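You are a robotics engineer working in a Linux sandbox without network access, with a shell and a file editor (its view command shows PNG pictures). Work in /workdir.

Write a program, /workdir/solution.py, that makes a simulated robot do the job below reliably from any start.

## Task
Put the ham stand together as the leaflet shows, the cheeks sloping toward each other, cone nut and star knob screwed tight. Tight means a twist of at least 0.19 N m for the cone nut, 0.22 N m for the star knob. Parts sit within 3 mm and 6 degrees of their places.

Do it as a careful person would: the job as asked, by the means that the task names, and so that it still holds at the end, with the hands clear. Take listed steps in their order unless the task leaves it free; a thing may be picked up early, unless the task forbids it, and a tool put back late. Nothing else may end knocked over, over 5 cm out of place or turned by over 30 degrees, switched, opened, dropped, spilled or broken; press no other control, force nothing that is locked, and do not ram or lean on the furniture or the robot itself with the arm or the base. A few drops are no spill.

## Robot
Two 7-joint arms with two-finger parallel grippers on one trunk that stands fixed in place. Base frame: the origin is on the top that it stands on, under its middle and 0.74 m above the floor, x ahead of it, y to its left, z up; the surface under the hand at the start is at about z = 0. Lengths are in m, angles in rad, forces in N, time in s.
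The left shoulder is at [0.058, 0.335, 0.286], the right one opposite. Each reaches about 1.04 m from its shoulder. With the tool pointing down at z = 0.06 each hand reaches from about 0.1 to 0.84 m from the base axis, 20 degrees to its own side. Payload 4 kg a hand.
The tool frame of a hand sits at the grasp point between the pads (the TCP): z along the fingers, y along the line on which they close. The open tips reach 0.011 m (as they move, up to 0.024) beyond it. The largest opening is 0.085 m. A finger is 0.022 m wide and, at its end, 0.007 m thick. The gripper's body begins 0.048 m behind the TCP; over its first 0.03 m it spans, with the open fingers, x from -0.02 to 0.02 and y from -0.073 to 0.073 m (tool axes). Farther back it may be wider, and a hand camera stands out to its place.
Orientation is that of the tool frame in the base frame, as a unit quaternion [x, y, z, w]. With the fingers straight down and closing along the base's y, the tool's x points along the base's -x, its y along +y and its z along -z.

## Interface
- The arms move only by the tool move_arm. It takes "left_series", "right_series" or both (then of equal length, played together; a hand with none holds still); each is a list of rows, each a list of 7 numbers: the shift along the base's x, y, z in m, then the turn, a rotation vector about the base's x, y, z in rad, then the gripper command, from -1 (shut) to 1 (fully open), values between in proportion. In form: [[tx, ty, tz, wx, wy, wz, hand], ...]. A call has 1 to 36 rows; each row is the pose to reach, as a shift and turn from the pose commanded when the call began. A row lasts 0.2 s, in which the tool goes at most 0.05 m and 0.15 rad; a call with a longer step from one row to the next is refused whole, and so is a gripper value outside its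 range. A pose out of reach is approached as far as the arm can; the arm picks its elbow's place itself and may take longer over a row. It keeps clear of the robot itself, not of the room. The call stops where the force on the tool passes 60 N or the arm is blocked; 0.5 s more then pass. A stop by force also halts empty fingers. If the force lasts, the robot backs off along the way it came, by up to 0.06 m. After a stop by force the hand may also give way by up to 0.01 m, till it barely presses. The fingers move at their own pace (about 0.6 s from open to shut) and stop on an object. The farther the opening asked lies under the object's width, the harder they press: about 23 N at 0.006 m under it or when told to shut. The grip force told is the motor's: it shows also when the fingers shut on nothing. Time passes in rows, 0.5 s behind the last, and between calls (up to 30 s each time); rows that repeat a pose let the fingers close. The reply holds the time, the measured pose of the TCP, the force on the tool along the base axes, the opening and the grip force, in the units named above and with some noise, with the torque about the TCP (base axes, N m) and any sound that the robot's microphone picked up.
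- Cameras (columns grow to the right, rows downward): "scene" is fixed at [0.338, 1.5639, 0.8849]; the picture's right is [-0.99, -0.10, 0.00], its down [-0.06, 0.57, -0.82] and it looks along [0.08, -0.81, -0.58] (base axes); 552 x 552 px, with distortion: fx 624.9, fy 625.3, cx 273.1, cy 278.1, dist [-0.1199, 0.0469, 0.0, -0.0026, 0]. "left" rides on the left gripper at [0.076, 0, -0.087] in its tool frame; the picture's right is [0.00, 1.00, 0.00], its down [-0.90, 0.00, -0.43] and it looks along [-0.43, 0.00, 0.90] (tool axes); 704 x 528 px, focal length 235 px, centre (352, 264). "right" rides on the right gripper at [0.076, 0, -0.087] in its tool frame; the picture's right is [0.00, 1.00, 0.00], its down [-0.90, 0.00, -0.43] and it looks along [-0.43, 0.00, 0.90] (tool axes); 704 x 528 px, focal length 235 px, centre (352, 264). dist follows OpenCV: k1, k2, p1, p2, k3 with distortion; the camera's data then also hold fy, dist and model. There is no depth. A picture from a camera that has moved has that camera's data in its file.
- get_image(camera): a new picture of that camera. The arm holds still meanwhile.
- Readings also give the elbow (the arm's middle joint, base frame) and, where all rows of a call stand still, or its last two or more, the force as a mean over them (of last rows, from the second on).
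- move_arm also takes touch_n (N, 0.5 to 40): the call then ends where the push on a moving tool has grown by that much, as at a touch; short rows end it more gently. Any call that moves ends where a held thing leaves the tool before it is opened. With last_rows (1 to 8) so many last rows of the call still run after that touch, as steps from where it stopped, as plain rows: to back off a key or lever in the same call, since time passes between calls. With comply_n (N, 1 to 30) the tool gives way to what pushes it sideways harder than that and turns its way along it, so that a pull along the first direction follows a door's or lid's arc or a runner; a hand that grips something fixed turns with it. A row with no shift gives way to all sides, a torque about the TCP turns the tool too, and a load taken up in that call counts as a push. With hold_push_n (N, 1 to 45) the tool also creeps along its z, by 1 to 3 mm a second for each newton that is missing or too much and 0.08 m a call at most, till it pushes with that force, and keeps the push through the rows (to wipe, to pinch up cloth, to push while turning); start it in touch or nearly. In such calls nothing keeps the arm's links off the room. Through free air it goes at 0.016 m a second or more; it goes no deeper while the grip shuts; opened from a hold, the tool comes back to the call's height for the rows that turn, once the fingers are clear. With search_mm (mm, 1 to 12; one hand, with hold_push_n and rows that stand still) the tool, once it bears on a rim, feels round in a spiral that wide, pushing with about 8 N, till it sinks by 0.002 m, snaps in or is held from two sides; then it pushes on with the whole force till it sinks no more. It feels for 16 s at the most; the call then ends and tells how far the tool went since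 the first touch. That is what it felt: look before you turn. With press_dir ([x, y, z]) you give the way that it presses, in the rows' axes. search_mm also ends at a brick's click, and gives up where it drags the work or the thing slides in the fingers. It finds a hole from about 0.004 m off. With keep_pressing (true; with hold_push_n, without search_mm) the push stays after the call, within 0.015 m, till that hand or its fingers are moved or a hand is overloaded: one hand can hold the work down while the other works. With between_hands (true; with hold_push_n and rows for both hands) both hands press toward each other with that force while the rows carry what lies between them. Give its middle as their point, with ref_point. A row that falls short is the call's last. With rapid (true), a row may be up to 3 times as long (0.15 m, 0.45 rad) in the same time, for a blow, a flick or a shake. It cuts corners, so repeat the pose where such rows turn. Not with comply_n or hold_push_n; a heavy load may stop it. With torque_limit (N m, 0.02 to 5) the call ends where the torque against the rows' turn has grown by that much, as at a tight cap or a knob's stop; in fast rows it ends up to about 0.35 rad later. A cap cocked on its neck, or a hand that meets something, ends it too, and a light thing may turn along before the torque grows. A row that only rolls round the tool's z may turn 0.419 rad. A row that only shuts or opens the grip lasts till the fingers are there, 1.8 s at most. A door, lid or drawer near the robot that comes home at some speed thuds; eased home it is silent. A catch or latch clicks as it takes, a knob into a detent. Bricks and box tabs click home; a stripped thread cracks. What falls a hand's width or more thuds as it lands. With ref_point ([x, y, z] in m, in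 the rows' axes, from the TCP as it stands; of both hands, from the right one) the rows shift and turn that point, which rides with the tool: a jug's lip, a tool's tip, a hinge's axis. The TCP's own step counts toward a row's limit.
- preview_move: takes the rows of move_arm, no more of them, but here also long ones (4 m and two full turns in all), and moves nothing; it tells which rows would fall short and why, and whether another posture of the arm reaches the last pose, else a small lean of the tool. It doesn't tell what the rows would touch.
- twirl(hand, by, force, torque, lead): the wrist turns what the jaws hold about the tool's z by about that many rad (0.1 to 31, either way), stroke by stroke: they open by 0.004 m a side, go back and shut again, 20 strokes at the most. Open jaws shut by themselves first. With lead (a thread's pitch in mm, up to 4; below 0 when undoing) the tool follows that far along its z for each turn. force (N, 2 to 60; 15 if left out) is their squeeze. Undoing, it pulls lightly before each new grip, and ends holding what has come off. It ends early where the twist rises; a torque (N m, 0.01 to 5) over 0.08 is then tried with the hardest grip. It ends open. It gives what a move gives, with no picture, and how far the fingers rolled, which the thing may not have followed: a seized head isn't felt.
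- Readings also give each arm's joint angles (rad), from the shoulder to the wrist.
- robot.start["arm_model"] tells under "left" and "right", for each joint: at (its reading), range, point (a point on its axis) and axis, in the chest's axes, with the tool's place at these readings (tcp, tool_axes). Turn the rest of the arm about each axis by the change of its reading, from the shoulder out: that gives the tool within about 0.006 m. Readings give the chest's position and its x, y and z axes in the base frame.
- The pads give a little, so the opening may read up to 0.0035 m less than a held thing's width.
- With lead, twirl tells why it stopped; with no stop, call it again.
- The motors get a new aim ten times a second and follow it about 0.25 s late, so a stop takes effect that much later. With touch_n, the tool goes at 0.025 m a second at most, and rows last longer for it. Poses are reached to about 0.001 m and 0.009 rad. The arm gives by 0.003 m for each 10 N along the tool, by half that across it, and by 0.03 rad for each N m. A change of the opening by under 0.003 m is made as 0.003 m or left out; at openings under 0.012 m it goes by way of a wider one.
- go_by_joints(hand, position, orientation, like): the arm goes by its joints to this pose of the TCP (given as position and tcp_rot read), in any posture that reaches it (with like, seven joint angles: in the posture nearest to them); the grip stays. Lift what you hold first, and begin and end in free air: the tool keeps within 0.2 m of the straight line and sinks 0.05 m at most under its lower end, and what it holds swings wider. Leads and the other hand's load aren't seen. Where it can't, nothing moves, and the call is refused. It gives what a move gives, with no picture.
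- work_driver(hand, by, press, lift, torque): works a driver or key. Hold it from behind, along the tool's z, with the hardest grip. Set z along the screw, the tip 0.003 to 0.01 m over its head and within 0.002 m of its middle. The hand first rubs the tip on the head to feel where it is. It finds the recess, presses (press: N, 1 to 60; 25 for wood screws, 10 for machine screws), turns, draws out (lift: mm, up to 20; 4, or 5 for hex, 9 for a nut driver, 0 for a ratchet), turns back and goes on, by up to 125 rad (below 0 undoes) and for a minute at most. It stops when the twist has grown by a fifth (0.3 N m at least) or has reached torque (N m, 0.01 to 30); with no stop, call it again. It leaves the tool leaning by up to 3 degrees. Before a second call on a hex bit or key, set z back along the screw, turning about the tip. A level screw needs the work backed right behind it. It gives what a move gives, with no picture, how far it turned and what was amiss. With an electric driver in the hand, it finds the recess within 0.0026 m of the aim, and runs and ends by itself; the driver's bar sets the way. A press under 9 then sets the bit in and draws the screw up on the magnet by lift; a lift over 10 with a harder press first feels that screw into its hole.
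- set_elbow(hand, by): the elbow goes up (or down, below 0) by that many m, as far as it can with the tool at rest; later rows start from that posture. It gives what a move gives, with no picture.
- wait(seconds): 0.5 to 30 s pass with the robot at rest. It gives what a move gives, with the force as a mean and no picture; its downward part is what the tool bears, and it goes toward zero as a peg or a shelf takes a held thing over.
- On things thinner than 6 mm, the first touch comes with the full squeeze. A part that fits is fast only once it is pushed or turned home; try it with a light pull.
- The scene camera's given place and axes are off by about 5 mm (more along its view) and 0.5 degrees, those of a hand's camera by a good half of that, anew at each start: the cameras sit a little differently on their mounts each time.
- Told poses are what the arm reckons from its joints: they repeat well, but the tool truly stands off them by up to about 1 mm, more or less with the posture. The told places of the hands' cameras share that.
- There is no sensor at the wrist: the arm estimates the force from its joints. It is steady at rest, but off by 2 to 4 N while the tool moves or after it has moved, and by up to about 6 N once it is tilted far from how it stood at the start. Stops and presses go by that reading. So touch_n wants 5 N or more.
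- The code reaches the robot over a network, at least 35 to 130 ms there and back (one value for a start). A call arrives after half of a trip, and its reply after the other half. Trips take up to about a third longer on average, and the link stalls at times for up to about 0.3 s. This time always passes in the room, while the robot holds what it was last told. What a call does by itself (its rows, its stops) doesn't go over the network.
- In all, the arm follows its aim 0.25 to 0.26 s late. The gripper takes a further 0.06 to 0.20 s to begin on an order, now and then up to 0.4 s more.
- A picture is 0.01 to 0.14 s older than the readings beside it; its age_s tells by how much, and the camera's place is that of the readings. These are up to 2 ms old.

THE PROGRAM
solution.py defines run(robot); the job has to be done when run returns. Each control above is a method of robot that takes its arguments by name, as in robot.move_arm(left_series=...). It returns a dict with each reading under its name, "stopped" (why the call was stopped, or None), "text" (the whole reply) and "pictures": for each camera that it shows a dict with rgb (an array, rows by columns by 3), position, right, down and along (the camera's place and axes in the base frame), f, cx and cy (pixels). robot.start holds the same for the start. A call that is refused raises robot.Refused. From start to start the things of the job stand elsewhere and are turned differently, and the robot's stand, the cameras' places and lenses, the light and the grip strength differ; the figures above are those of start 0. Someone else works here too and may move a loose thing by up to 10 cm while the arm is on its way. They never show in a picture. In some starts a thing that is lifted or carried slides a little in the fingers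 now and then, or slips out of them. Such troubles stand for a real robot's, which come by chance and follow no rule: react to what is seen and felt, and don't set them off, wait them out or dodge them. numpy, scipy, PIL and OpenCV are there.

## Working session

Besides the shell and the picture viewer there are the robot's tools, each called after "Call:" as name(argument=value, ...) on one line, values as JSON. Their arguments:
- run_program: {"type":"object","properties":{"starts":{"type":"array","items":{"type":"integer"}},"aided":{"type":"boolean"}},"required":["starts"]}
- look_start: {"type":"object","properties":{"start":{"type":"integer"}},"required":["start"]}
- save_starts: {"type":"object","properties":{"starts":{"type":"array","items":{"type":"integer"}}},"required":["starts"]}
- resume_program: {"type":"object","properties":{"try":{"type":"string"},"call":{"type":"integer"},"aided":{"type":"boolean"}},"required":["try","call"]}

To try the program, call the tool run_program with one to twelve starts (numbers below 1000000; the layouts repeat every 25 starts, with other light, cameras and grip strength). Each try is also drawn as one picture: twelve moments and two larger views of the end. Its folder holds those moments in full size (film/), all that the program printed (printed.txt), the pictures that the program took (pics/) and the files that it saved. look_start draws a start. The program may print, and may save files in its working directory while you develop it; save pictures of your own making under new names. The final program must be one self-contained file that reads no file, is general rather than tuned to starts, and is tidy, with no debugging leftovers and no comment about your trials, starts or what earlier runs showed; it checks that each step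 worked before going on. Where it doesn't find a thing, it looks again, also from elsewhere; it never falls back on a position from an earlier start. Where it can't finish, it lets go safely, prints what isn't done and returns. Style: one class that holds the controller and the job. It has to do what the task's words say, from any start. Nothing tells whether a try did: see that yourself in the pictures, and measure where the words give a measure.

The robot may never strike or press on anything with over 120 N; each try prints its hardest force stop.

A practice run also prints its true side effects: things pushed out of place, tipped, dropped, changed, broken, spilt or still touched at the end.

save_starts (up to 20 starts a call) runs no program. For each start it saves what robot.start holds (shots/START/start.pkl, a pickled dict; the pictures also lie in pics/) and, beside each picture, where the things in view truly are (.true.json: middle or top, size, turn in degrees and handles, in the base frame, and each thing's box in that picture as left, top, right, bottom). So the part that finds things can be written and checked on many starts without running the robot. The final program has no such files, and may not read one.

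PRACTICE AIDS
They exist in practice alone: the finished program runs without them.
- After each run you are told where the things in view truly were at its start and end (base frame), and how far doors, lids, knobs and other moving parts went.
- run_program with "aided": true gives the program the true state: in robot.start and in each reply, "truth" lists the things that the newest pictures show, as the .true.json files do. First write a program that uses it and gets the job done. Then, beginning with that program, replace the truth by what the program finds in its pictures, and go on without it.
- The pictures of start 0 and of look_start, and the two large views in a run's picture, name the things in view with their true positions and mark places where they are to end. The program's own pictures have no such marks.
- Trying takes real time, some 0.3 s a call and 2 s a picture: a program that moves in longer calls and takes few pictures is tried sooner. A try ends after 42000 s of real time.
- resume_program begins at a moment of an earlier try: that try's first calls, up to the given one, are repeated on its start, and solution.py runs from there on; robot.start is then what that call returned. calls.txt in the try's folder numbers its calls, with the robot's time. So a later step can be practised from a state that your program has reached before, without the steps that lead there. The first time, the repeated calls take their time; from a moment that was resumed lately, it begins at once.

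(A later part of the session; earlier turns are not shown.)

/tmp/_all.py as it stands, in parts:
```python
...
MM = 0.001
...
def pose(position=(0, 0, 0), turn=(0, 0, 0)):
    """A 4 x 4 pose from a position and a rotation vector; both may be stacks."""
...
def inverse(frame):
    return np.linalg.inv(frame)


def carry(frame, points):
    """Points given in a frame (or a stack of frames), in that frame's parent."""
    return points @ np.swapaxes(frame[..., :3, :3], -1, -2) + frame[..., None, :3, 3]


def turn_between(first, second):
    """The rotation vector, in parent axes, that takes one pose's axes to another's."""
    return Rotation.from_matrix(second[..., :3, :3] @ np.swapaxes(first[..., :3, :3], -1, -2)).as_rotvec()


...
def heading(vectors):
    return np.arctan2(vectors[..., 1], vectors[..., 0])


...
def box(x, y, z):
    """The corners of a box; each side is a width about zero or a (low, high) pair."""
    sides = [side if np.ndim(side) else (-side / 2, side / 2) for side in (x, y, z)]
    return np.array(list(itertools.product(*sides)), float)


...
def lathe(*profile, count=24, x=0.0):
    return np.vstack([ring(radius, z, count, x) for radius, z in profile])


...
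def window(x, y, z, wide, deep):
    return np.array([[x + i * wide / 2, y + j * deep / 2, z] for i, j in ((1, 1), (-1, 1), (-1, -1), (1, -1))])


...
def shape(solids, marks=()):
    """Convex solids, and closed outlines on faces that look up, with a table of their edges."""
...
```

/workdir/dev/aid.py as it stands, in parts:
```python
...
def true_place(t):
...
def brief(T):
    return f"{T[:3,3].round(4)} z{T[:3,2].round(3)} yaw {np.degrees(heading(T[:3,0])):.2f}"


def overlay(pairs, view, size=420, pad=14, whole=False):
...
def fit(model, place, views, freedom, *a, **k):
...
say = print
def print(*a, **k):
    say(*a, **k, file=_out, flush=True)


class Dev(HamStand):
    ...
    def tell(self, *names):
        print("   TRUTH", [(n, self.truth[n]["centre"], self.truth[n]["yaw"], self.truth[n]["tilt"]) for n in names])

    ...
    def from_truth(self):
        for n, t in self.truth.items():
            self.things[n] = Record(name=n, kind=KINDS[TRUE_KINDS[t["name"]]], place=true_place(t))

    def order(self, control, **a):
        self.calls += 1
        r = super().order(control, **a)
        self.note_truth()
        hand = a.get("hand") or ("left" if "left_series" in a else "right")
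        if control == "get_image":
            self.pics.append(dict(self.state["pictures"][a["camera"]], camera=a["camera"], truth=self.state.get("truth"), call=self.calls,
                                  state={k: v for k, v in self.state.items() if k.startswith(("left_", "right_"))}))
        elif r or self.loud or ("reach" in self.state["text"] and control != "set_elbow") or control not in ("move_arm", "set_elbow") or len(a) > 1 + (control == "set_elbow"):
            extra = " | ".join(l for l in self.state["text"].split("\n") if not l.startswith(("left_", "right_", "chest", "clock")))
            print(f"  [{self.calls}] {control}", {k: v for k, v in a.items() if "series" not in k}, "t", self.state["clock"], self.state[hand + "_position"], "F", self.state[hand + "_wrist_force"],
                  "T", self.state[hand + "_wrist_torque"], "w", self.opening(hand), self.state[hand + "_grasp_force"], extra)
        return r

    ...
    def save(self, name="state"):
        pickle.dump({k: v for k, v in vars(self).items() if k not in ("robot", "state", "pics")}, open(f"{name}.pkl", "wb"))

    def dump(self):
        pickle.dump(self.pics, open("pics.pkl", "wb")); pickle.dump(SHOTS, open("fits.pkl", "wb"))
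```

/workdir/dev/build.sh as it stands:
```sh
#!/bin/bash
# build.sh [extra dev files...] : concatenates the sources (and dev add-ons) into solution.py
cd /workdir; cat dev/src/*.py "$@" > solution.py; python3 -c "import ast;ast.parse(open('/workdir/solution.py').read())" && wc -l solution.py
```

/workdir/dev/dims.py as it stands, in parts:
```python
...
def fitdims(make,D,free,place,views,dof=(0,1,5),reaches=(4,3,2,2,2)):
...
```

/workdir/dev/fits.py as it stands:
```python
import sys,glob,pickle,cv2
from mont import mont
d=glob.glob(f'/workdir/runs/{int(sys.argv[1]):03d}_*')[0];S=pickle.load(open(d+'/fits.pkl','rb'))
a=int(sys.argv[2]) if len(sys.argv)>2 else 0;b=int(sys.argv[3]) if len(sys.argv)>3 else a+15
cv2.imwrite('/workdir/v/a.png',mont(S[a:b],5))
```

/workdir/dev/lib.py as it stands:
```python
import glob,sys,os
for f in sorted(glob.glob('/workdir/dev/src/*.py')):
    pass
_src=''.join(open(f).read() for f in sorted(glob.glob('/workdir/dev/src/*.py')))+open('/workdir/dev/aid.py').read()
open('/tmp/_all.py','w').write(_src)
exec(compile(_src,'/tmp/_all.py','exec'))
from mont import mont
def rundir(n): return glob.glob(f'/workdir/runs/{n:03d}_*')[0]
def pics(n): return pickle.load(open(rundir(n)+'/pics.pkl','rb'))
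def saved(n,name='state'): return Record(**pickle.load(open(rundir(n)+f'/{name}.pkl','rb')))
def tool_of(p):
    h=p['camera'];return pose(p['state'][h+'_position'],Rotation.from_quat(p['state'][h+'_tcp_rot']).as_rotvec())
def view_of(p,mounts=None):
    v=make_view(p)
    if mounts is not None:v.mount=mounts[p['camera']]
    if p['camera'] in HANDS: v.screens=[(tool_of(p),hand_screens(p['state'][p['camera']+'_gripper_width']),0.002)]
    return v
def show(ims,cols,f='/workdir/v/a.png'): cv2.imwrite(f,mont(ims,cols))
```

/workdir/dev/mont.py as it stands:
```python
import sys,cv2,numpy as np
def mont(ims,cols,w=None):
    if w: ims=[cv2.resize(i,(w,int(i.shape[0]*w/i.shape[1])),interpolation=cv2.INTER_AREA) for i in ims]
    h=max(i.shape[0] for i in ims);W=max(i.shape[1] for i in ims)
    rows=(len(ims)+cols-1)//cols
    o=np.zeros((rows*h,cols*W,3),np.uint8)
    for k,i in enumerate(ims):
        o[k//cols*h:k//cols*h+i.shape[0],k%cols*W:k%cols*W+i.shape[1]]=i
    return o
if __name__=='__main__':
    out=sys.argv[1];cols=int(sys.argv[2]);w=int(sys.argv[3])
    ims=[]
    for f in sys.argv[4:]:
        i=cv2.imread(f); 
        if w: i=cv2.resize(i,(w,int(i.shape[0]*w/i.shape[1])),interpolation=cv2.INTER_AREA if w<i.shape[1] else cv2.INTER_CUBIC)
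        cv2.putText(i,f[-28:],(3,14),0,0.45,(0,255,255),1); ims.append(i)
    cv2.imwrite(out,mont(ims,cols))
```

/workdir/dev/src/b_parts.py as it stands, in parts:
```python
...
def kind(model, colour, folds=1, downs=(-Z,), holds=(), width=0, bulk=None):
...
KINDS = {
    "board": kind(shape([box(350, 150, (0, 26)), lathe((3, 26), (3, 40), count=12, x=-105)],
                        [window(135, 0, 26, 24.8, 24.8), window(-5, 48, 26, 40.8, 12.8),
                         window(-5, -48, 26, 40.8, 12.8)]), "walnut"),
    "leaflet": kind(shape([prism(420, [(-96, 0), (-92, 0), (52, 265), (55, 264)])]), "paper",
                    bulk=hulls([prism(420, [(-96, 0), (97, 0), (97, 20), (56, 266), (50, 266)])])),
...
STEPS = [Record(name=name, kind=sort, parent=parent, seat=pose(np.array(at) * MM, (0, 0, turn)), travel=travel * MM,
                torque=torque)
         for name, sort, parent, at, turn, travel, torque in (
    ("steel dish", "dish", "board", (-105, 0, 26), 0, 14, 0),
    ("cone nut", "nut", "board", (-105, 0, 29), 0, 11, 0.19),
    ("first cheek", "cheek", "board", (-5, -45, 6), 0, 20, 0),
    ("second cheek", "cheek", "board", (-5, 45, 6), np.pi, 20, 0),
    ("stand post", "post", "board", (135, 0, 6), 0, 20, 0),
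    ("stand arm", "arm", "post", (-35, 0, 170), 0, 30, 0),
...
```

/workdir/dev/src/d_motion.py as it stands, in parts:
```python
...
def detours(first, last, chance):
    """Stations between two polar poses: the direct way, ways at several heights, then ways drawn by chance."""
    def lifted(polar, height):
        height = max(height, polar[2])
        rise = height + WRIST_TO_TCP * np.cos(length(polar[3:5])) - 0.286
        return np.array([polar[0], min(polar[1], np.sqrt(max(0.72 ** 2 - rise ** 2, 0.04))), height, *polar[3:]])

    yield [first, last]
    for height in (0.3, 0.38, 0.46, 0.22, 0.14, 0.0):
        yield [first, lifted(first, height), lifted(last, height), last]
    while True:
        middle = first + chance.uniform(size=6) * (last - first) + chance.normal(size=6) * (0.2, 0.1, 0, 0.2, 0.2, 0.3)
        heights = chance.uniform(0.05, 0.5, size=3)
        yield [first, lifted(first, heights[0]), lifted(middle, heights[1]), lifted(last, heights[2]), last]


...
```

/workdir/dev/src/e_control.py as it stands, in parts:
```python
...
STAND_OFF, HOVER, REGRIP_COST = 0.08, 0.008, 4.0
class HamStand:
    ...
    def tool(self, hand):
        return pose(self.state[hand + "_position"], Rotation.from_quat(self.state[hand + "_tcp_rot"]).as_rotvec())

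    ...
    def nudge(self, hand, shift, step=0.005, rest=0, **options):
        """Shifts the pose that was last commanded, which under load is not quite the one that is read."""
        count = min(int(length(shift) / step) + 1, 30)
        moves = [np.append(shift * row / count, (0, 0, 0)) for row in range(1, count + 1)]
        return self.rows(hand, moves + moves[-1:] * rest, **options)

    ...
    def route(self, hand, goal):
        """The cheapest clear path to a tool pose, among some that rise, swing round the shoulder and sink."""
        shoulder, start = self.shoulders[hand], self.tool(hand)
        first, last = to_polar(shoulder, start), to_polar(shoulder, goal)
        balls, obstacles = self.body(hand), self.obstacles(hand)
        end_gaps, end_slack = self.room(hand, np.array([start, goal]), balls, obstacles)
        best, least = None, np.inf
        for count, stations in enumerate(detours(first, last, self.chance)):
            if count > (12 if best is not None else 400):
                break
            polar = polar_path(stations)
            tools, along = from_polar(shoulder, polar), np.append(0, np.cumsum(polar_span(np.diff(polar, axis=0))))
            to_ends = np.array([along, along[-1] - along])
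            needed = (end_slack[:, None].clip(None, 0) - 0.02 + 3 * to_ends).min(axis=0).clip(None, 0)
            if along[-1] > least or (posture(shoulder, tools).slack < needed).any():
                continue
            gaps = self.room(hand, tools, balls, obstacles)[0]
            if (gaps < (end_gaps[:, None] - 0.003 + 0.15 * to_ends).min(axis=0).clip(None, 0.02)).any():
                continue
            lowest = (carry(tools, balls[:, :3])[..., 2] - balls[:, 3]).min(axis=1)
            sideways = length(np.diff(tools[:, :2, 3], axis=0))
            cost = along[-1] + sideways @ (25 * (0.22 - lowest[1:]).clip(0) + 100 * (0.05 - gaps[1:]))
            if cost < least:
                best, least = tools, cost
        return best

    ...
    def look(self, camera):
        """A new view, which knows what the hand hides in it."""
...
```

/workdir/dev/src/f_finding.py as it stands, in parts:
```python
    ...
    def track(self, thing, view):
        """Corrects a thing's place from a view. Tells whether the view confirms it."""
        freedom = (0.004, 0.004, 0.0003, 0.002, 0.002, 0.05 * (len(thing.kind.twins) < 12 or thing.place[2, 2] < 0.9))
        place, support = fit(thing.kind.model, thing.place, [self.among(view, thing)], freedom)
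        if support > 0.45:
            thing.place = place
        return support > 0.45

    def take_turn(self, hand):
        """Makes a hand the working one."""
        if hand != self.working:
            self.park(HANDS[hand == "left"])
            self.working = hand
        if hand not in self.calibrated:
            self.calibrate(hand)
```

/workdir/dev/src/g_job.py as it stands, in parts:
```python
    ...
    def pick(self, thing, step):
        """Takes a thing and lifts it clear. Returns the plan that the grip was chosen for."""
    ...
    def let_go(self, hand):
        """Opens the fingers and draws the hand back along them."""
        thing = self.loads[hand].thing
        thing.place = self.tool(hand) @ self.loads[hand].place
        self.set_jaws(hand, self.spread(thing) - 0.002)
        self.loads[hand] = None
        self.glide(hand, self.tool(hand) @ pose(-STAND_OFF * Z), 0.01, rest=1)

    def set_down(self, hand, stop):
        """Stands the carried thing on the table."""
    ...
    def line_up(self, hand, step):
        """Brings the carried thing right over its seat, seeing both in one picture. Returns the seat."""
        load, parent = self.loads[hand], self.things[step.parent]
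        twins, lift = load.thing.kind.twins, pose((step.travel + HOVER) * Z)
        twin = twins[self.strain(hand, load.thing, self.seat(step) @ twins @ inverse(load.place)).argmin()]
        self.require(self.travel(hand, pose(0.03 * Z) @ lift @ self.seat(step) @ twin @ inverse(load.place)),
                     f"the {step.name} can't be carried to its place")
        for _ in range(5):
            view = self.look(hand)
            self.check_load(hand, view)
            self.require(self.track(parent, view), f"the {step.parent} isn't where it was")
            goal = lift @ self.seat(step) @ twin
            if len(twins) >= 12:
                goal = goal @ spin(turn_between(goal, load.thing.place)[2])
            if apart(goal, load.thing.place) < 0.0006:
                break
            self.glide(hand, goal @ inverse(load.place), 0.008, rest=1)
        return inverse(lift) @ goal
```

View /workdir/v/a.png

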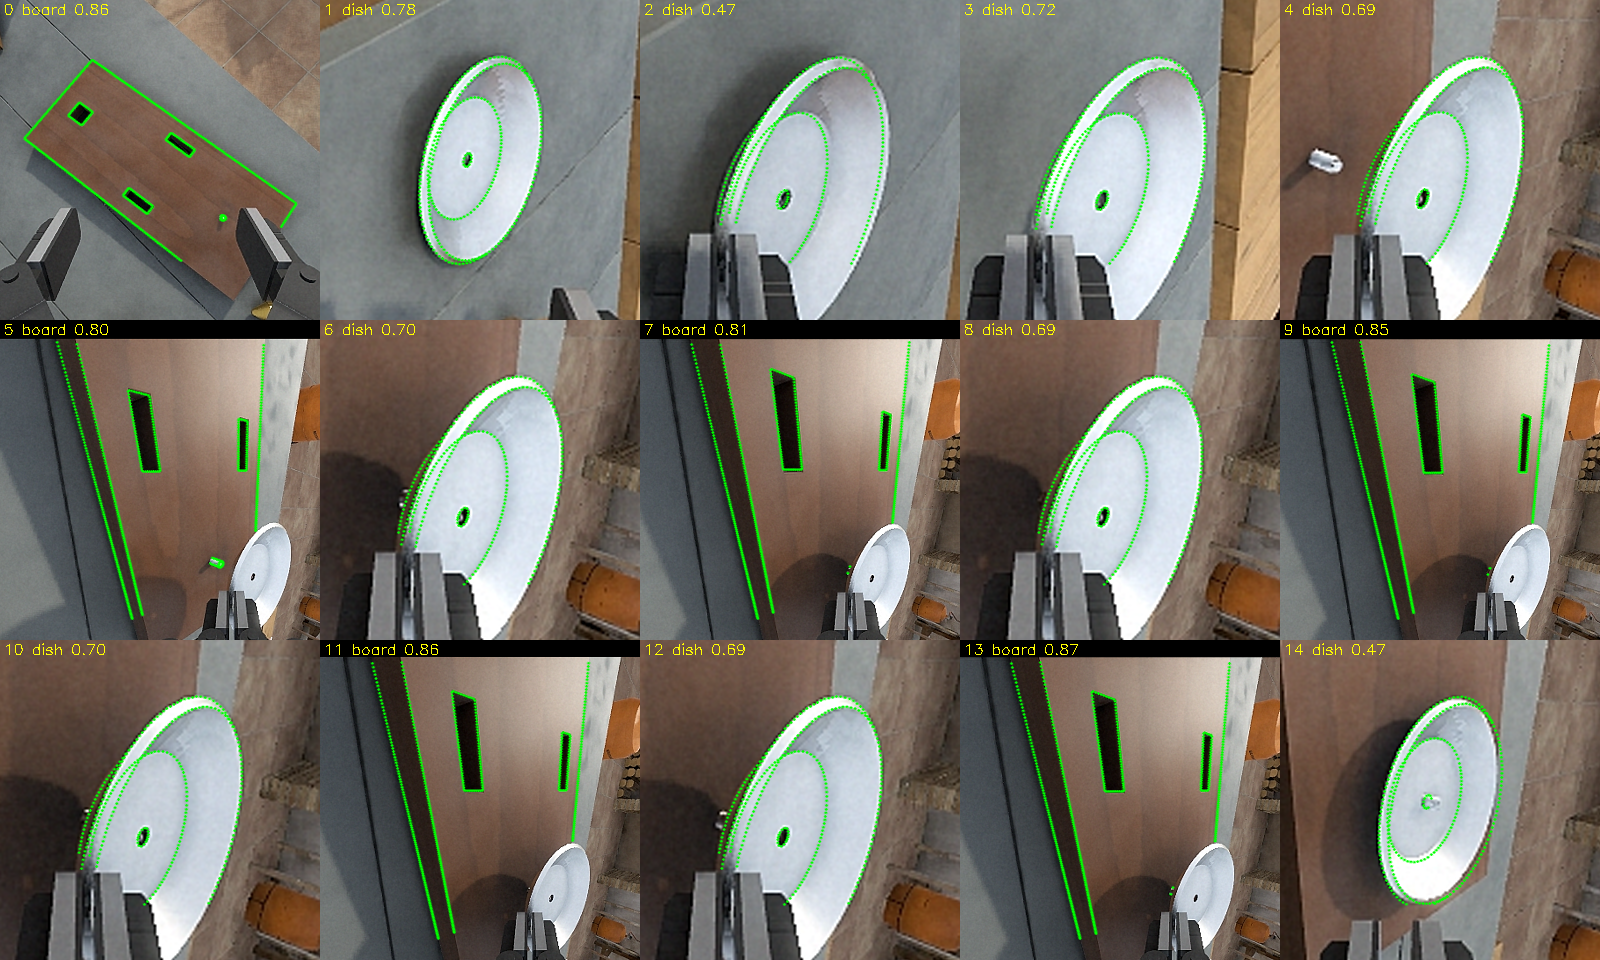

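```bash
cd /workdir; cat > /tmp/t.py <<'EOF'
import sys;sys.path.insert(0,'/workdir/dev')
from lib import *
import dims as D
ims=[]
def mk(D): return shape([box(D['L'],D['W'],(D['B'],28)),lathe((D['sr'],28),(D['sr'],D['sh']),count=12,x=D['sx'])],[window(D['px'],0,28,D['pw'],D['pw'])]+[window(D['cx'],s*D['cy'],28,D['cl'],D['cw']) for s in(1,-1)])
for r,extra in((10,[]),(11,[8])):
    P=pics(r);S=saved(r)
    t=S.things['board'];V=[view_of(p,S.mounts) for p in P[:5]]
    d=dict(L=350,W=150,B=1,sr=3,sh=40,sx=-105,px=135,pw=24.8,cx=-5,cy=48,cl=40.8,cw=12.8)
    pl=t.place.copy();pl[2,3]=0;pl=pose(pl[:3,3],(0,0,heading(pl[:3,0])))
    for it in range(2):
        pl,s=fit(mk(d),pl,V,(.003,.003,.003,0,0,.01),calibrate=True);say(brief(pl),s,V[0].mount[:3,3])
        d,pl=D.fitdims(mk,d,['B','sr','sh','sx','px','pw','cx','cy','cl','cw'],pl,V,(0,1,2,5))
    for p in [P[i] for i in extra]:
        v=view_of(p,S.mounts);im=v.rgb[...,::-1]
        ims+= [cv2.resize(im[200:330,240:370],None,fx=6,fy=6,interpolation=cv2.INTER_CUBIC),cv2.resize(im[40:170,160:290],None,fx=6,fy=6,interpolation=cv2.INTER_CUBIC)]
show(ims,2)
EOF
rm -f v/a.png; python3 /tmp/t.py
```

```text
[ 0.5449 -0.2811 -0.0013] z[0. 0. 1.] yaw 133.91 0.8582313758067123 [ 0.0019  0.001  -0.0002]
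{'B': 3.63, 'sr': 2.86, 'sh': 39.26, 'sx': -105.18, 'px': 135.11, 'pw': 24.35, 'cx': -5.05, 'cy': 48.01, 'cl': 40.57, 'cw': 12.42} [ 0.5449 -0.2811 -0.0013] 133.91 med 0.14
[ 0.5449 -0.2811 -0.0013] z[0. 0. 1.] yaw 133.93 0.8826922188858606 [ 0.0017  0.0007 -0.0001]
{'B': 3.72, 'sr': 3.07, 'sh': 38.6, 'sx': -105.0, 'px': 135.12, 'pw': 24.36, 'cx': -5.01, 'cy': 48.02, 'cl': 40.57, 'cw': 12.42} [ 0.5449 -0.2811 -0.0013] 133.93 med 0.14
[ 0.5419 -0.2499 -0.0003] z[0. 0. 1.] yaw 142.49 0.8400077788385698 [ 0.0007 -0.0005 -0.0042]
{'B': 3.8, 'sr': 2.7, 'sh': 39.68, 'sx': -105.43, 'px': 135.38, 'pw': 24.52, 'cx': -5.1, 'cy': 47.95, 'cl': 40.89, 'cw': 12.51} [ 0.5419 -0.2499 -0.0004] 142.49 med 0.14
[ 0.5419 -0.25   -0.0004] z[0. 0. 1.] yaw 142.49 0.8910743712353066 [ 0.0006 -0.0007 -0.0041]
{'B': 3.85, 'sr': 2.7, 'sh': 39.69, 'sx': -105.36, 'px': 135.38, 'pw': 24.5, 'cx': -5.06, 'cy': 47.94, 'cl': 40.88, 'cw': 12.5} [ 0.5419 -0.25   -0.0004] 142.49 med 0.14
```

View /workdir/v/a.png

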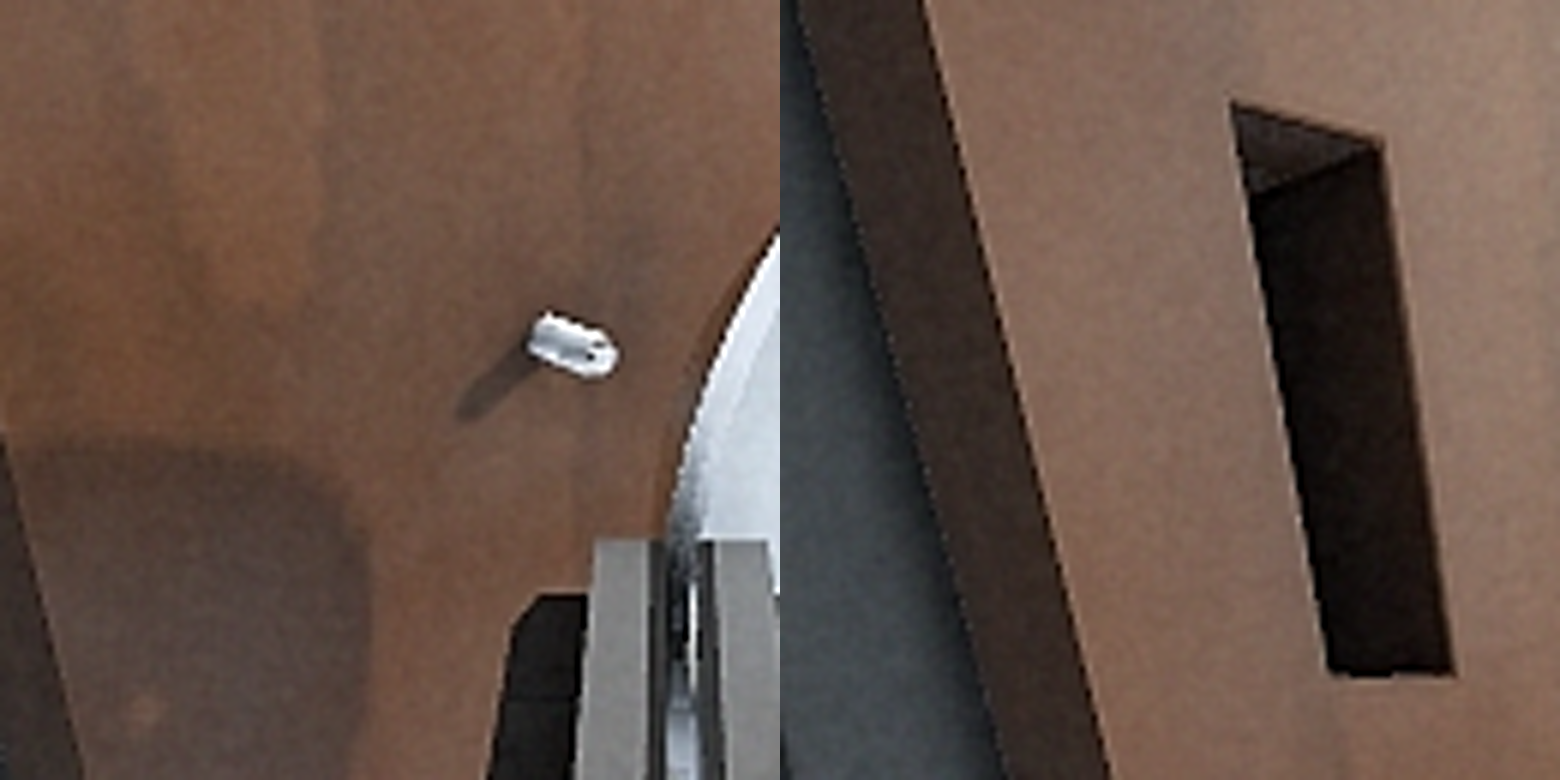

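```bash
cd /workdir; python3 - <<'EOF'
p='/workdir/dev/src/b_parts.py';s=open(p).read()
i=s.index('    "board": kind(');j=s.index('    "leaflet": kind(')
s=s[:i]+'''    "board": kind(shape([box(350, 150, (4, 28)), lathe((3, 28), (3, 38.5), (2, 40), count=12, x=-105)],
                        [window(135, 0, 28, 24.5, 24.5), window(-5, 48, 28, 40.6, 12.5),
                         window(-5, -48, 28, 40.6, 12.5)]), "walnut"),
'''+s[j:]
s=s.replace("(-105, 0, 26), 0, 14, 0)","(-105, 0, 28), 0, 12, 0)").replace("(-105, 0, 29), 0, 11,","(-105, 0, 31), 0, 9,").replace("45, 6)","45, 8)").replace("(135, 0, 6)","(135, 0, 8)")
open(p,'w').write(s)
EOF
cat > dev/x1.py <<'EOF'


def run(robot):
    j = Dev(robot); Dev.trace = True
    try:
        j.from_truth()
        hand = "left" if j.things["board"].place[1, 3] > 0 else "right"
        j.take_turn(hand); j.from_truth()
        for d in [(0,0,0),(1,0,0),(0,0,0),(1,0,0),(-1,0,0),(0,.5,0),(0,.5,0),(0,-.5,0),(0,-.5,0),(0,-2,0),(0,0,-10),(0,0,0),(.3,.3,0),(-.3,-.3,0),(0,0,5)]:
            a = j.tool(hand); j.nudge(hand, np.array(d) * MM); print(d, ((j.tool(hand) - a)[:3, 3] * 1000).round(1), np.degrees(turn_between(a, j.tool(hand))).round(2))
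        step = STEPS[0]; t = j.things["dish"]
        p = j.pick(t, step); j.tell("dish")
        seat = j.line_up(hand, step); j.tell("dish", "board")
        j.nudge(hand, -(step.travel + HOVER + 0.003) * Z, 0.002, touch_n=8)
        print("depth", brief(inverse(seat) @ j.tool(hand) @ j.loads[hand].place))
        j.look(hand); j.tell("dish", "board")
        j.let_go(hand); t.place = seat
        j.track(t, j.look(hand)); j.tell("dish", "board"); print(brief(inverse(seat) @ t.place))
        step = STEPS[1]; t = j.things["nut"]
        p = j.pick(t, step); j.tell("nut")
        j.set_down(hand, p.stop); j.look(hand); j.tell("nut")
        p = j.pick(t, step); j.tell("nut")
        seat = j.line_up(hand, step); j.tell("nut", "board")
        j.save(); print("CALLS", j.calls)
        j.nudge(hand, -(step.travel + HOVER + 0.003) * Z, 0.002, touch_n=6)
        print("depth", brief(inverse(seat) @ j.tool(hand) @ j.loads[hand].place))
        j.look(hand); j.tell("nut", "board")
        for k in range(4):
            j.order("twirl", hand=hand, by=12, lead=1.0, force=20, torque=0.26)
            j.look(hand); j.tell("nut", "board")
            if "tight" in j.state["text"]: break
    finally:
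        j.dump()
EOF
dev/build.sh dev/aid.py dev/x1.py
```

```text
1047 solution.py
```

Call:
run_program(starts=[4], aided=true)

```text
start 4: the program crashed; ended at 110 s after 68 calls; force stops 0; side effects: none; picture: runs/012_start4/film.png
truly, at the start (base frame, m): ham stand board middle [0.543, -0.251, 0.02], turned 143.0 degrees; stand post middle [0.319, 0.148, 0.1], turned 98.0 degrees; stand arm middle [0.263, -0.002, 0.009], turned 106.0 degrees; hoof rest middle [0.136, -0.088, 0.049], turned 147.0 degrees; side cheek middle [0.504, -0.477, 0.039], turned 56.0 degrees; side cheek middle [0.749, -0.48, 0.039], turned -171.0 degrees; steel dish middle [0.845, -0.377, 0.008], turned -105.0 degrees; cone nut middle [0.684, -0.436, 0.014], turned 178.0 degrees; star knob middle [0.114, 0.017, 0.014], turned -59.0 degrees; leaflet middle [0.31, -0.539, 0.133], turned 139.0 degrees; parts block middle [0.182, -0.118, 0.013], turned 147.0 degrees; cheek holder middle [0.686, -0.545, 0.013], turned 135.0 degrees
truly, at the end (base frame, m): ham stand board middle [0.543, -0.251, 0.02], turned 143.0 degrees; stand post middle [0.319, 0.148, 0.1], turned 98.0 degrees; stand arm middle [0.263, -0.002, 0.009], turned 106.0 degrees; hoof rest middle [0.136, -0.088, 0.049], turned 147.0 degrees; side cheek middle [0.504, -0.477, 0.039], turned 56.0 degrees; side cheek middle [0.749, -0.48, 0.039], turned -171.0 degrees; steel dish middle [0.653, -0.327, 0.042], turned 61.0 degrees; cone nut middle [0.684, -0.436, 0.014], turned 178.0 degrees; star knob middle [0.114, 0.017, 0.014], turned -59.0 degrees; cheek holder middle [0.686, -0.545, 0.013], turned 135.0 degrees; leaflet middle [0.31, -0.539, 0.133], turned 139.0 degrees
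Traceback (most recent call last):
  File "solution.py", line 1027, in run
    seat = j.line_up(hand, step); j.tell("dish", "board")
  File "solution.py", line 884, in line_up
    self.check_load(hand, view)
    ~~~~~~~~~~~~~~~^^^^^^^^^^^^
  File "solution.py", line 855, in check_load
    self.require(support > 0.4 and self.opening(hand) > load.thing.kind.width - 0.006, "the thing has left the fingers")
    ~~~~~~~~~~~~^^^^^^^^^^^^^^^^^^^^^^^^^^^^^^^^^^^^^^^^^^^^^^^^^^^^^^^^^^^^^^^^^^^^^^^^^^^^^^^^^^^^^^^^^^^^^^^^^^^^^^^^
  File "solution.py", line 821, in require
    raise RuntimeError(trouble)
RuntimeError: the thing has left the fingers
```

```bash
cd /workdir; cut -c1-420 runs/012*/log.txt | tail -n +7 | grep -v "travel right True"; rm -f v/a.png; python3 dev/fits.py 12 14 34
```

```text
     fit#0 board 0.89 [ 0.5419 -0.2497 -0.0005] z[0. 0. 1.] yaw 142.55 d [-1.1  1.3  1.5] [ 0.   0.  -0.5]
(0, 0, 0) [ 0.   0.  -0.2] [0.08 0.08 0.02]
(1, 0, 0) [0.8 0.4 0. ] [0. 0. 0.]
(0, 0, 0) [ 0.   0.  -0.1] [0. 0. 0.]
(1, 0, 0) [ 1.  -0.3  0. ] [0. 0. 0.]
(-1, 0, 0) [-0.9  0.1  0. ] [0. 0. 0.]
(0, 0.5, 0) [0.1 0.  0. ] [0. 0. 0.]
(0, 0.5, 0) [-0.1  1.   0. ] [0. 0. 0.]
(0, -0.5, 0) [-0.2 -0.8  0.1] [-0.08 -0.08 -0.02]
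(0, -0.5, 0) [ 0.   0.  -0.2] [0.08 0.08 0.02]
(0, -2, 0) [ 0.2 -2.2 -0.1] [0. 0. 0.]
(0, 0, -10) [ 0.2 -0.3 -9.7] [0. 0. 0.]
(0, 0, 0) [0.  0.  0.2] [0. 0. 0.]
(0.3, 0.3, 0) [0. 0. 0.] [0. 0. 0.]
(-0.3, -0.3, 0) [0. 0. 0.] [0. 0. 0.]
(0, 0, 5) [-0.2  0.4  4.9] [0. 0. 0.]
   plan steel dish right cost 2.09 grip [0.0579 0.     0.026 ] z[-0.766  0.    -0.643] yaw -90.00 stop None 0.0s
     fit#1 dish 0.77 [ 0.8437 -0.3762 -0.0001] z[-0.    -0.001  1.   ] yaw -105.00 d [-1.3  0.8 -0.1] [ 0. -0. -0.]
  [53] move_arm {'touch_n': 10} t 85.5 [0.814, -0.3251, 0.0259] F [-1.1, 0.9, 2.3] T [-0.05, 0.01, 0.04] w 0.0109 0.0 right joints allow a turn about the tool's z of: [3.316, -3.491]
     fit#2 dish 0.54 [ 0.8432 -0.3764 -0.    ] z[-0.001 -0.     1.   ] yaw 120.00 d [-0.5 -0.2  0.1] [-0. -0.  0.]
     fit#3 dish 0.72 [ 0.8431 -0.3759  0.0452] z[-0.007  0.016  1.   ] yaw 120.14 d [0.4 0.1 0.7] [-0.7 -0.4  0.1]
   TRUTH [('dish', [0.844, -0.377, 0.053], -105.0, 1)]
  [62] move_arm {} t 102.3 [0.6181, -0.3696, 0.3001] F [-1.1, -0.4, -0.4] T [0.04, -0.16, -0.07] w 0.0 35.0 right joints allow a turn about the tool's z of: [1.047, -6.283] | heard: thud | stopped in row 6 (right hand): the held thing left the tool; the commanded pose is now the measured one
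     fit#4 dish 0.23 [ 0.628  -0.3151  0.0758] z[0.005 0.001 1.   ] yaw -127.10 d [ 0.7 -0.6 -0.3] [-0.1  0.3  0. ]Traceback (most recent call last):
  File "/workdir/dev/fits.py", line 5, in <module>
    cv2.imwrite('/workdir/v/a.png',mont(S[a:b],5))
                                   ~~~~^^^^^^^^^^
  File "/workdir/dev/mont.py", line 4, in mont
    h=max(i.shape[0] for i in ims);W=max(i.shape[1] for i in ims)
ValueError: max() iterable argument is empty
```

```bash
cd /workdir; python3 - <<'EOF'
p='/workdir/dev/src/e_control.py';s=open(p).read()
s=s.replace('''            cost = along[-1] + sideways @ (25 * (0.22 - lowest[1:]).clip(0) + 100 * (0.05 - gaps[1:]))
''','''            height_cost = 6 * (lowest - 0.06).clip(0) if self.loads[hand] else 25 * (0.22 - lowest).clip(0)
            cost = along[-1] + sideways @ (height_cost + 100 * (0.05 - gaps))[1:]
''')
open(p,'w').write(s)
p='/workdir/dev/src/d_motion.py';s=open(p).read()
s=s.replace("for height in (0.3, 0.38, 0.46, 0.22, 0.14, 0.0):","for height in (0.3, 0.38, 0.46, 0.24, 0.19, 0.14, 0.0):")
open(p,'w').write(s)
p='/workdir/dev/src/g_job.py';s=open(p).read()
s=s.replace("< 0.0006:","< 0.0007:")
open(p,'w').write(s)
p='/workdir/dev/x1.py';s=open(p).read()
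i=s.index("        for d in [");j=s.index("        step = STEPS[0]")
open(p,'w').write(s[:i]+s[j:])
p='/workdir/dev/aid.py';s=open(p).read()
s=s.replace('''"chest", "clock")''','''"chest", "clock", "left joints", "right joints")''')
open(p,'w').write(s)
EOF
dev/build.sh dev/aid.py dev/x1.py
```

```text
1046 solution.py
```

Call:
run_program(starts=[4], aided=true)

```text
start 4: the program crashed; ended at 107 s after 59 calls; force stops 0; side effects: none; picture: runs/013_start4/film.png
truly, at the start (base frame, m): ham stand board middle [0.543, -0.251, 0.02], turned 143.0 degrees; stand post middle [0.319, 0.148, 0.1], turned 98.0 degrees; stand arm middle [0.263, -0.002, 0.009], turned 106.0 degrees; hoof rest middle [0.136, -0.088, 0.049], turned 147.0 degrees; side cheek middle [0.504, -0.477, 0.039], turned 56.0 degrees; side cheek middle [0.749, -0.48, 0.039], turned -171.0 degrees; steel dish middle [0.845, -0.377, 0.008], turned -105.0 degrees; cone nut middle [0.684, -0.436, 0.014], turned 178.0 degrees; star knob middle [0.114, 0.017, 0.014], turned -59.0 degrees; leaflet middle [0.31, -0.539, 0.133], turned 139.0 degrees; parts block middle [0.182, -0.118, 0.013], turned 147.0 degrees; cheek holder middle [0.686, -0.545, 0.013], turned 135.0 degrees
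truly, at the end (base frame, m): ham stand board middle [0.543, -0.251, 0.02], turned 143.0 degrees; stand post middle [0.319, 0.148, 0.1], turned 98.0 degrees; stand arm middle [0.263, -0.002, 0.009], turned 106.0 degrees; hoof rest middle [0.136, -0.088, 0.049], turned 147.0 degrees; side cheek middle [0.504, -0.477, 0.039], turned 56.0 degrees; side cheek middle [0.749, -0.48, 0.039], turned -171.0 degrees; steel dish middle [0.626, -0.314, 0.036], turned 7.0 degrees; cone nut middle [0.684, -0.436, 0.014], turned 178.0 degrees; star knob middle [0.114, 0.017, 0.014], turned -59.0 degrees; cheek holder middle [0.686, -0.545, 0.013], turned 135.0 degrees; leaflet middle [0.31, -0.539, 0.133], turned 139.0 degrees
Traceback (most recent call last):
  File "solution.py", line 1033, in run
    p = j.pick(t, step); j.tell("nut")
  File "solution.py", line 827, in pick
    plan = self.plan(thing, step)
  File "solution.py", line 964, in plan
    t = time.time(); p = super().plan(thing, step)
                         ~~~~~~~~~~~~^^^^^^^^^^^^^
  File "solution.py", line 814, in plan
    self.require(np.isfinite(best.cost), f"no hand can take the {step.name} to its place")
    ~~~~~~~~~~~~^^^^^^^^^^^^^^^^^^^^^^^^^^^^^^^^^^^^^^^^^^^^^^^^^^^^^^^^^^^^^^^^^^^^^^^^^^
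  File "solution.py", line 822, in require
    raise RuntimeError(trouble)
RuntimeError: no hand can take the cone nut to its place
```

```bash
cd /workdir; cut -c1-420 runs/013*/log.txt | tail -n +7 | grep -v "travel right True"; rm -f v/a.png; python3 dev/fits.py 13 8 28
```

```text
     fit#0 board 0.90 [ 0.5419 -0.2499 -0.0007] z[0. 0. 1.] yaw 142.57 d [-1.1  1.1  1.3] [ 0.   0.  -0.4]
   plan steel dish right cost 2.09 grip [0.0579 0.     0.026 ] z[-0.766  0.    -0.643] yaw -90.00 stop None 0.0s
     fit#1 dish 0.79 [ 0.8437 -0.3762 -0.0001] z[-0.    -0.001  1.   ] yaw -105.00 d [-1.3  0.8 -0.1] [ 0. -0. -0.]
  [39] move_arm {'touch_n': 10} t 73.4 [0.8149, -0.3261, 0.0251] F [-0.9, 1.1, 2.5] T [0.06, 0.09, 0.15] w 0.0099 0.1 
     fit#2 dish 0.58 [ 0.8435 -0.3759 -0.    ] z[-0.001  0.     1.   ] yaw 120.00 d [-0.2  0.3  0.1] [-0. -0. -0.]
     fit#3 dish 0.72 [ 0.8436 -0.3755  0.0451] z[-0.01   0.008  1.   ] yaw 120.23 d [0.3 0.1 0.6] [-0.6 -0.5  0.2]
   TRUTH [('dish', [0.844, -0.377, 0.053], -105.0, 1)]
     fit#4 dish 0.69 [ 0.6276 -0.3145  0.0768] z[ 0.014 -0.002  1.   ] yaw -126.81 d [0.  0.1 0.1] [0.2 0.5 0.4]
     fit#5 board 0.69 [ 0.5442 -0.2492 -0.001 ] z[-0.002 -0.001  1.   ] yaw 142.49 d [1.2 1.8 1. ] [ 0.1 -0.1 -0.5]
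     fit#6 dish 0.69 [ 0.6271 -0.3133  0.0469] z[-0.004 -0.001  1.   ] yaw -126.70 d [-0.1  0.2  0.1] [-0.   0.1  0.1]
     fit#7 board 0.71 [ 0.5436 -0.2489 -0.0002] z[-0.003 -0.002  1.   ] yaw 142.34 d [-0.5  0.3  0.8] [ 0.  -0.  -0.1]
     fit#8 dish 0.69 [ 0.6273 -0.3134  0.048 ] z[-0.003 -0.001  1.   ] yaw -126.70 d [ 0.1 -0.   0.2] [-0.  0.  0.]
     fit#9 board 0.74 [ 0.5438 -0.2492  0.0004] z[-0.003 -0.002  1.   ] yaw 142.41 d [ 0.2 -0.4  0.6] [-0.   0.   0.1]
   TRUTH [('dish', [0.628, -0.313, 0.055], 8.0, 1), ('board', [0.543, -0.251, 0.02], 143.0, 0)]
  [55] move_arm {'touch_n': 8} t 100.7 [0.5901, -0.3615, 0.054] F [-5.3, -3.7, 2.3] T [0.22, -0.08, -0.01] w 0.0039 40.1 
depth [ 0.0027  0.0007 -0.0008] z[ 0.004 -0.001  1.   ] yaw -0.05
   TRUTH [('dish', [0.625, -0.315, 0.048], 7.0, 19), ('board', [0.543, -0.251, 0.02], 143.0, 0)]
     fit#10 dish 0.71 [ 0.6272 -0.3137  0.0285] z[-0.002 -0.002  1.   ] yaw -126.70 d [ 0.3 -0.3 -0.1] [ 0.   0.1 -0. ]
   TRUTH [('dish', [0.626, -0.314, 0.036], 7.0, 0), ('board', [0.543, -0.251, 0.02], 143.0, 0)]
[ 0.0001  0.0004 -0.0001] z[-0.     0.001  1.   ] yaw -0.00
```

```bash
cd /workdir; cat > /tmp/t.py <<'EOF'
import sys;sys.path.insert(0,'/workdir/dev')
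from lib import *
P=pics(13);S=saved(11)
B=KINDS['board'].model
M=np.eye(4);V=[view_of(p,{'right':M}) for p in P[:5]]
pl=true_place([t for t in P[0]['truth'] if 'board' in t['name']][0]);pl,s=fit(B,pl,V,(.01,.01,.001,0,0,.05),reaches=(14,10,8,6,4,3,2,2,2),calibrate=True);say(brief(pl),M[:3,3],turn_between(np.eye(4),M))
v=view_of(P[8],{'right':M})
for fr in [(.004,.004,.0003,.002,.002,.05),(.004,.004,.002,.002,.002,.05),(.004,.004,.002,.01,.01,.05)]:
    p2,s=fit(B,pl,[v],fr);say(brief(p2),s,carry(p2,np.array([[-.105,0,.04]])),carry(pl,np.array([[-.105,0,.04]])))
show([overlay([(B,pl)],v,900),overlay([(B,p2)],v,900)],2)
EOF
rm -f v/a.png; python3 /tmp/t.py
```

```text
[ 0.5419 -0.2499 -0.0007] z[0. 0. 1.] yaw 142.57 [ 0.0005 -0.0004 -0.0037] [ 0.0014 -0.0027  0.0065]
[ 0.5435 -0.2494  0.0001] z[-0.001 -0.     1.   ] yaw 142.54 0.7715958932457001 [[ 0.6268 -0.3133  0.0401]] [[ 0.6253 -0.3137  0.0393]]
[ 0.5431 -0.2501  0.0013] z[0.002 0.002 1.   ] yaw 142.67 0.8367246736180266 [[ 0.6266 -0.3137  0.0412]] [[ 0.6253 -0.3137  0.0393]]
[ 0.5427 -0.2504  0.0018] z[0.011 0.003 1.   ] yaw 142.83 0.8643543709208205 [[ 0.6268 -0.3137  0.0411]] [[ 0.6253 -0.3137  0.0393]]
```

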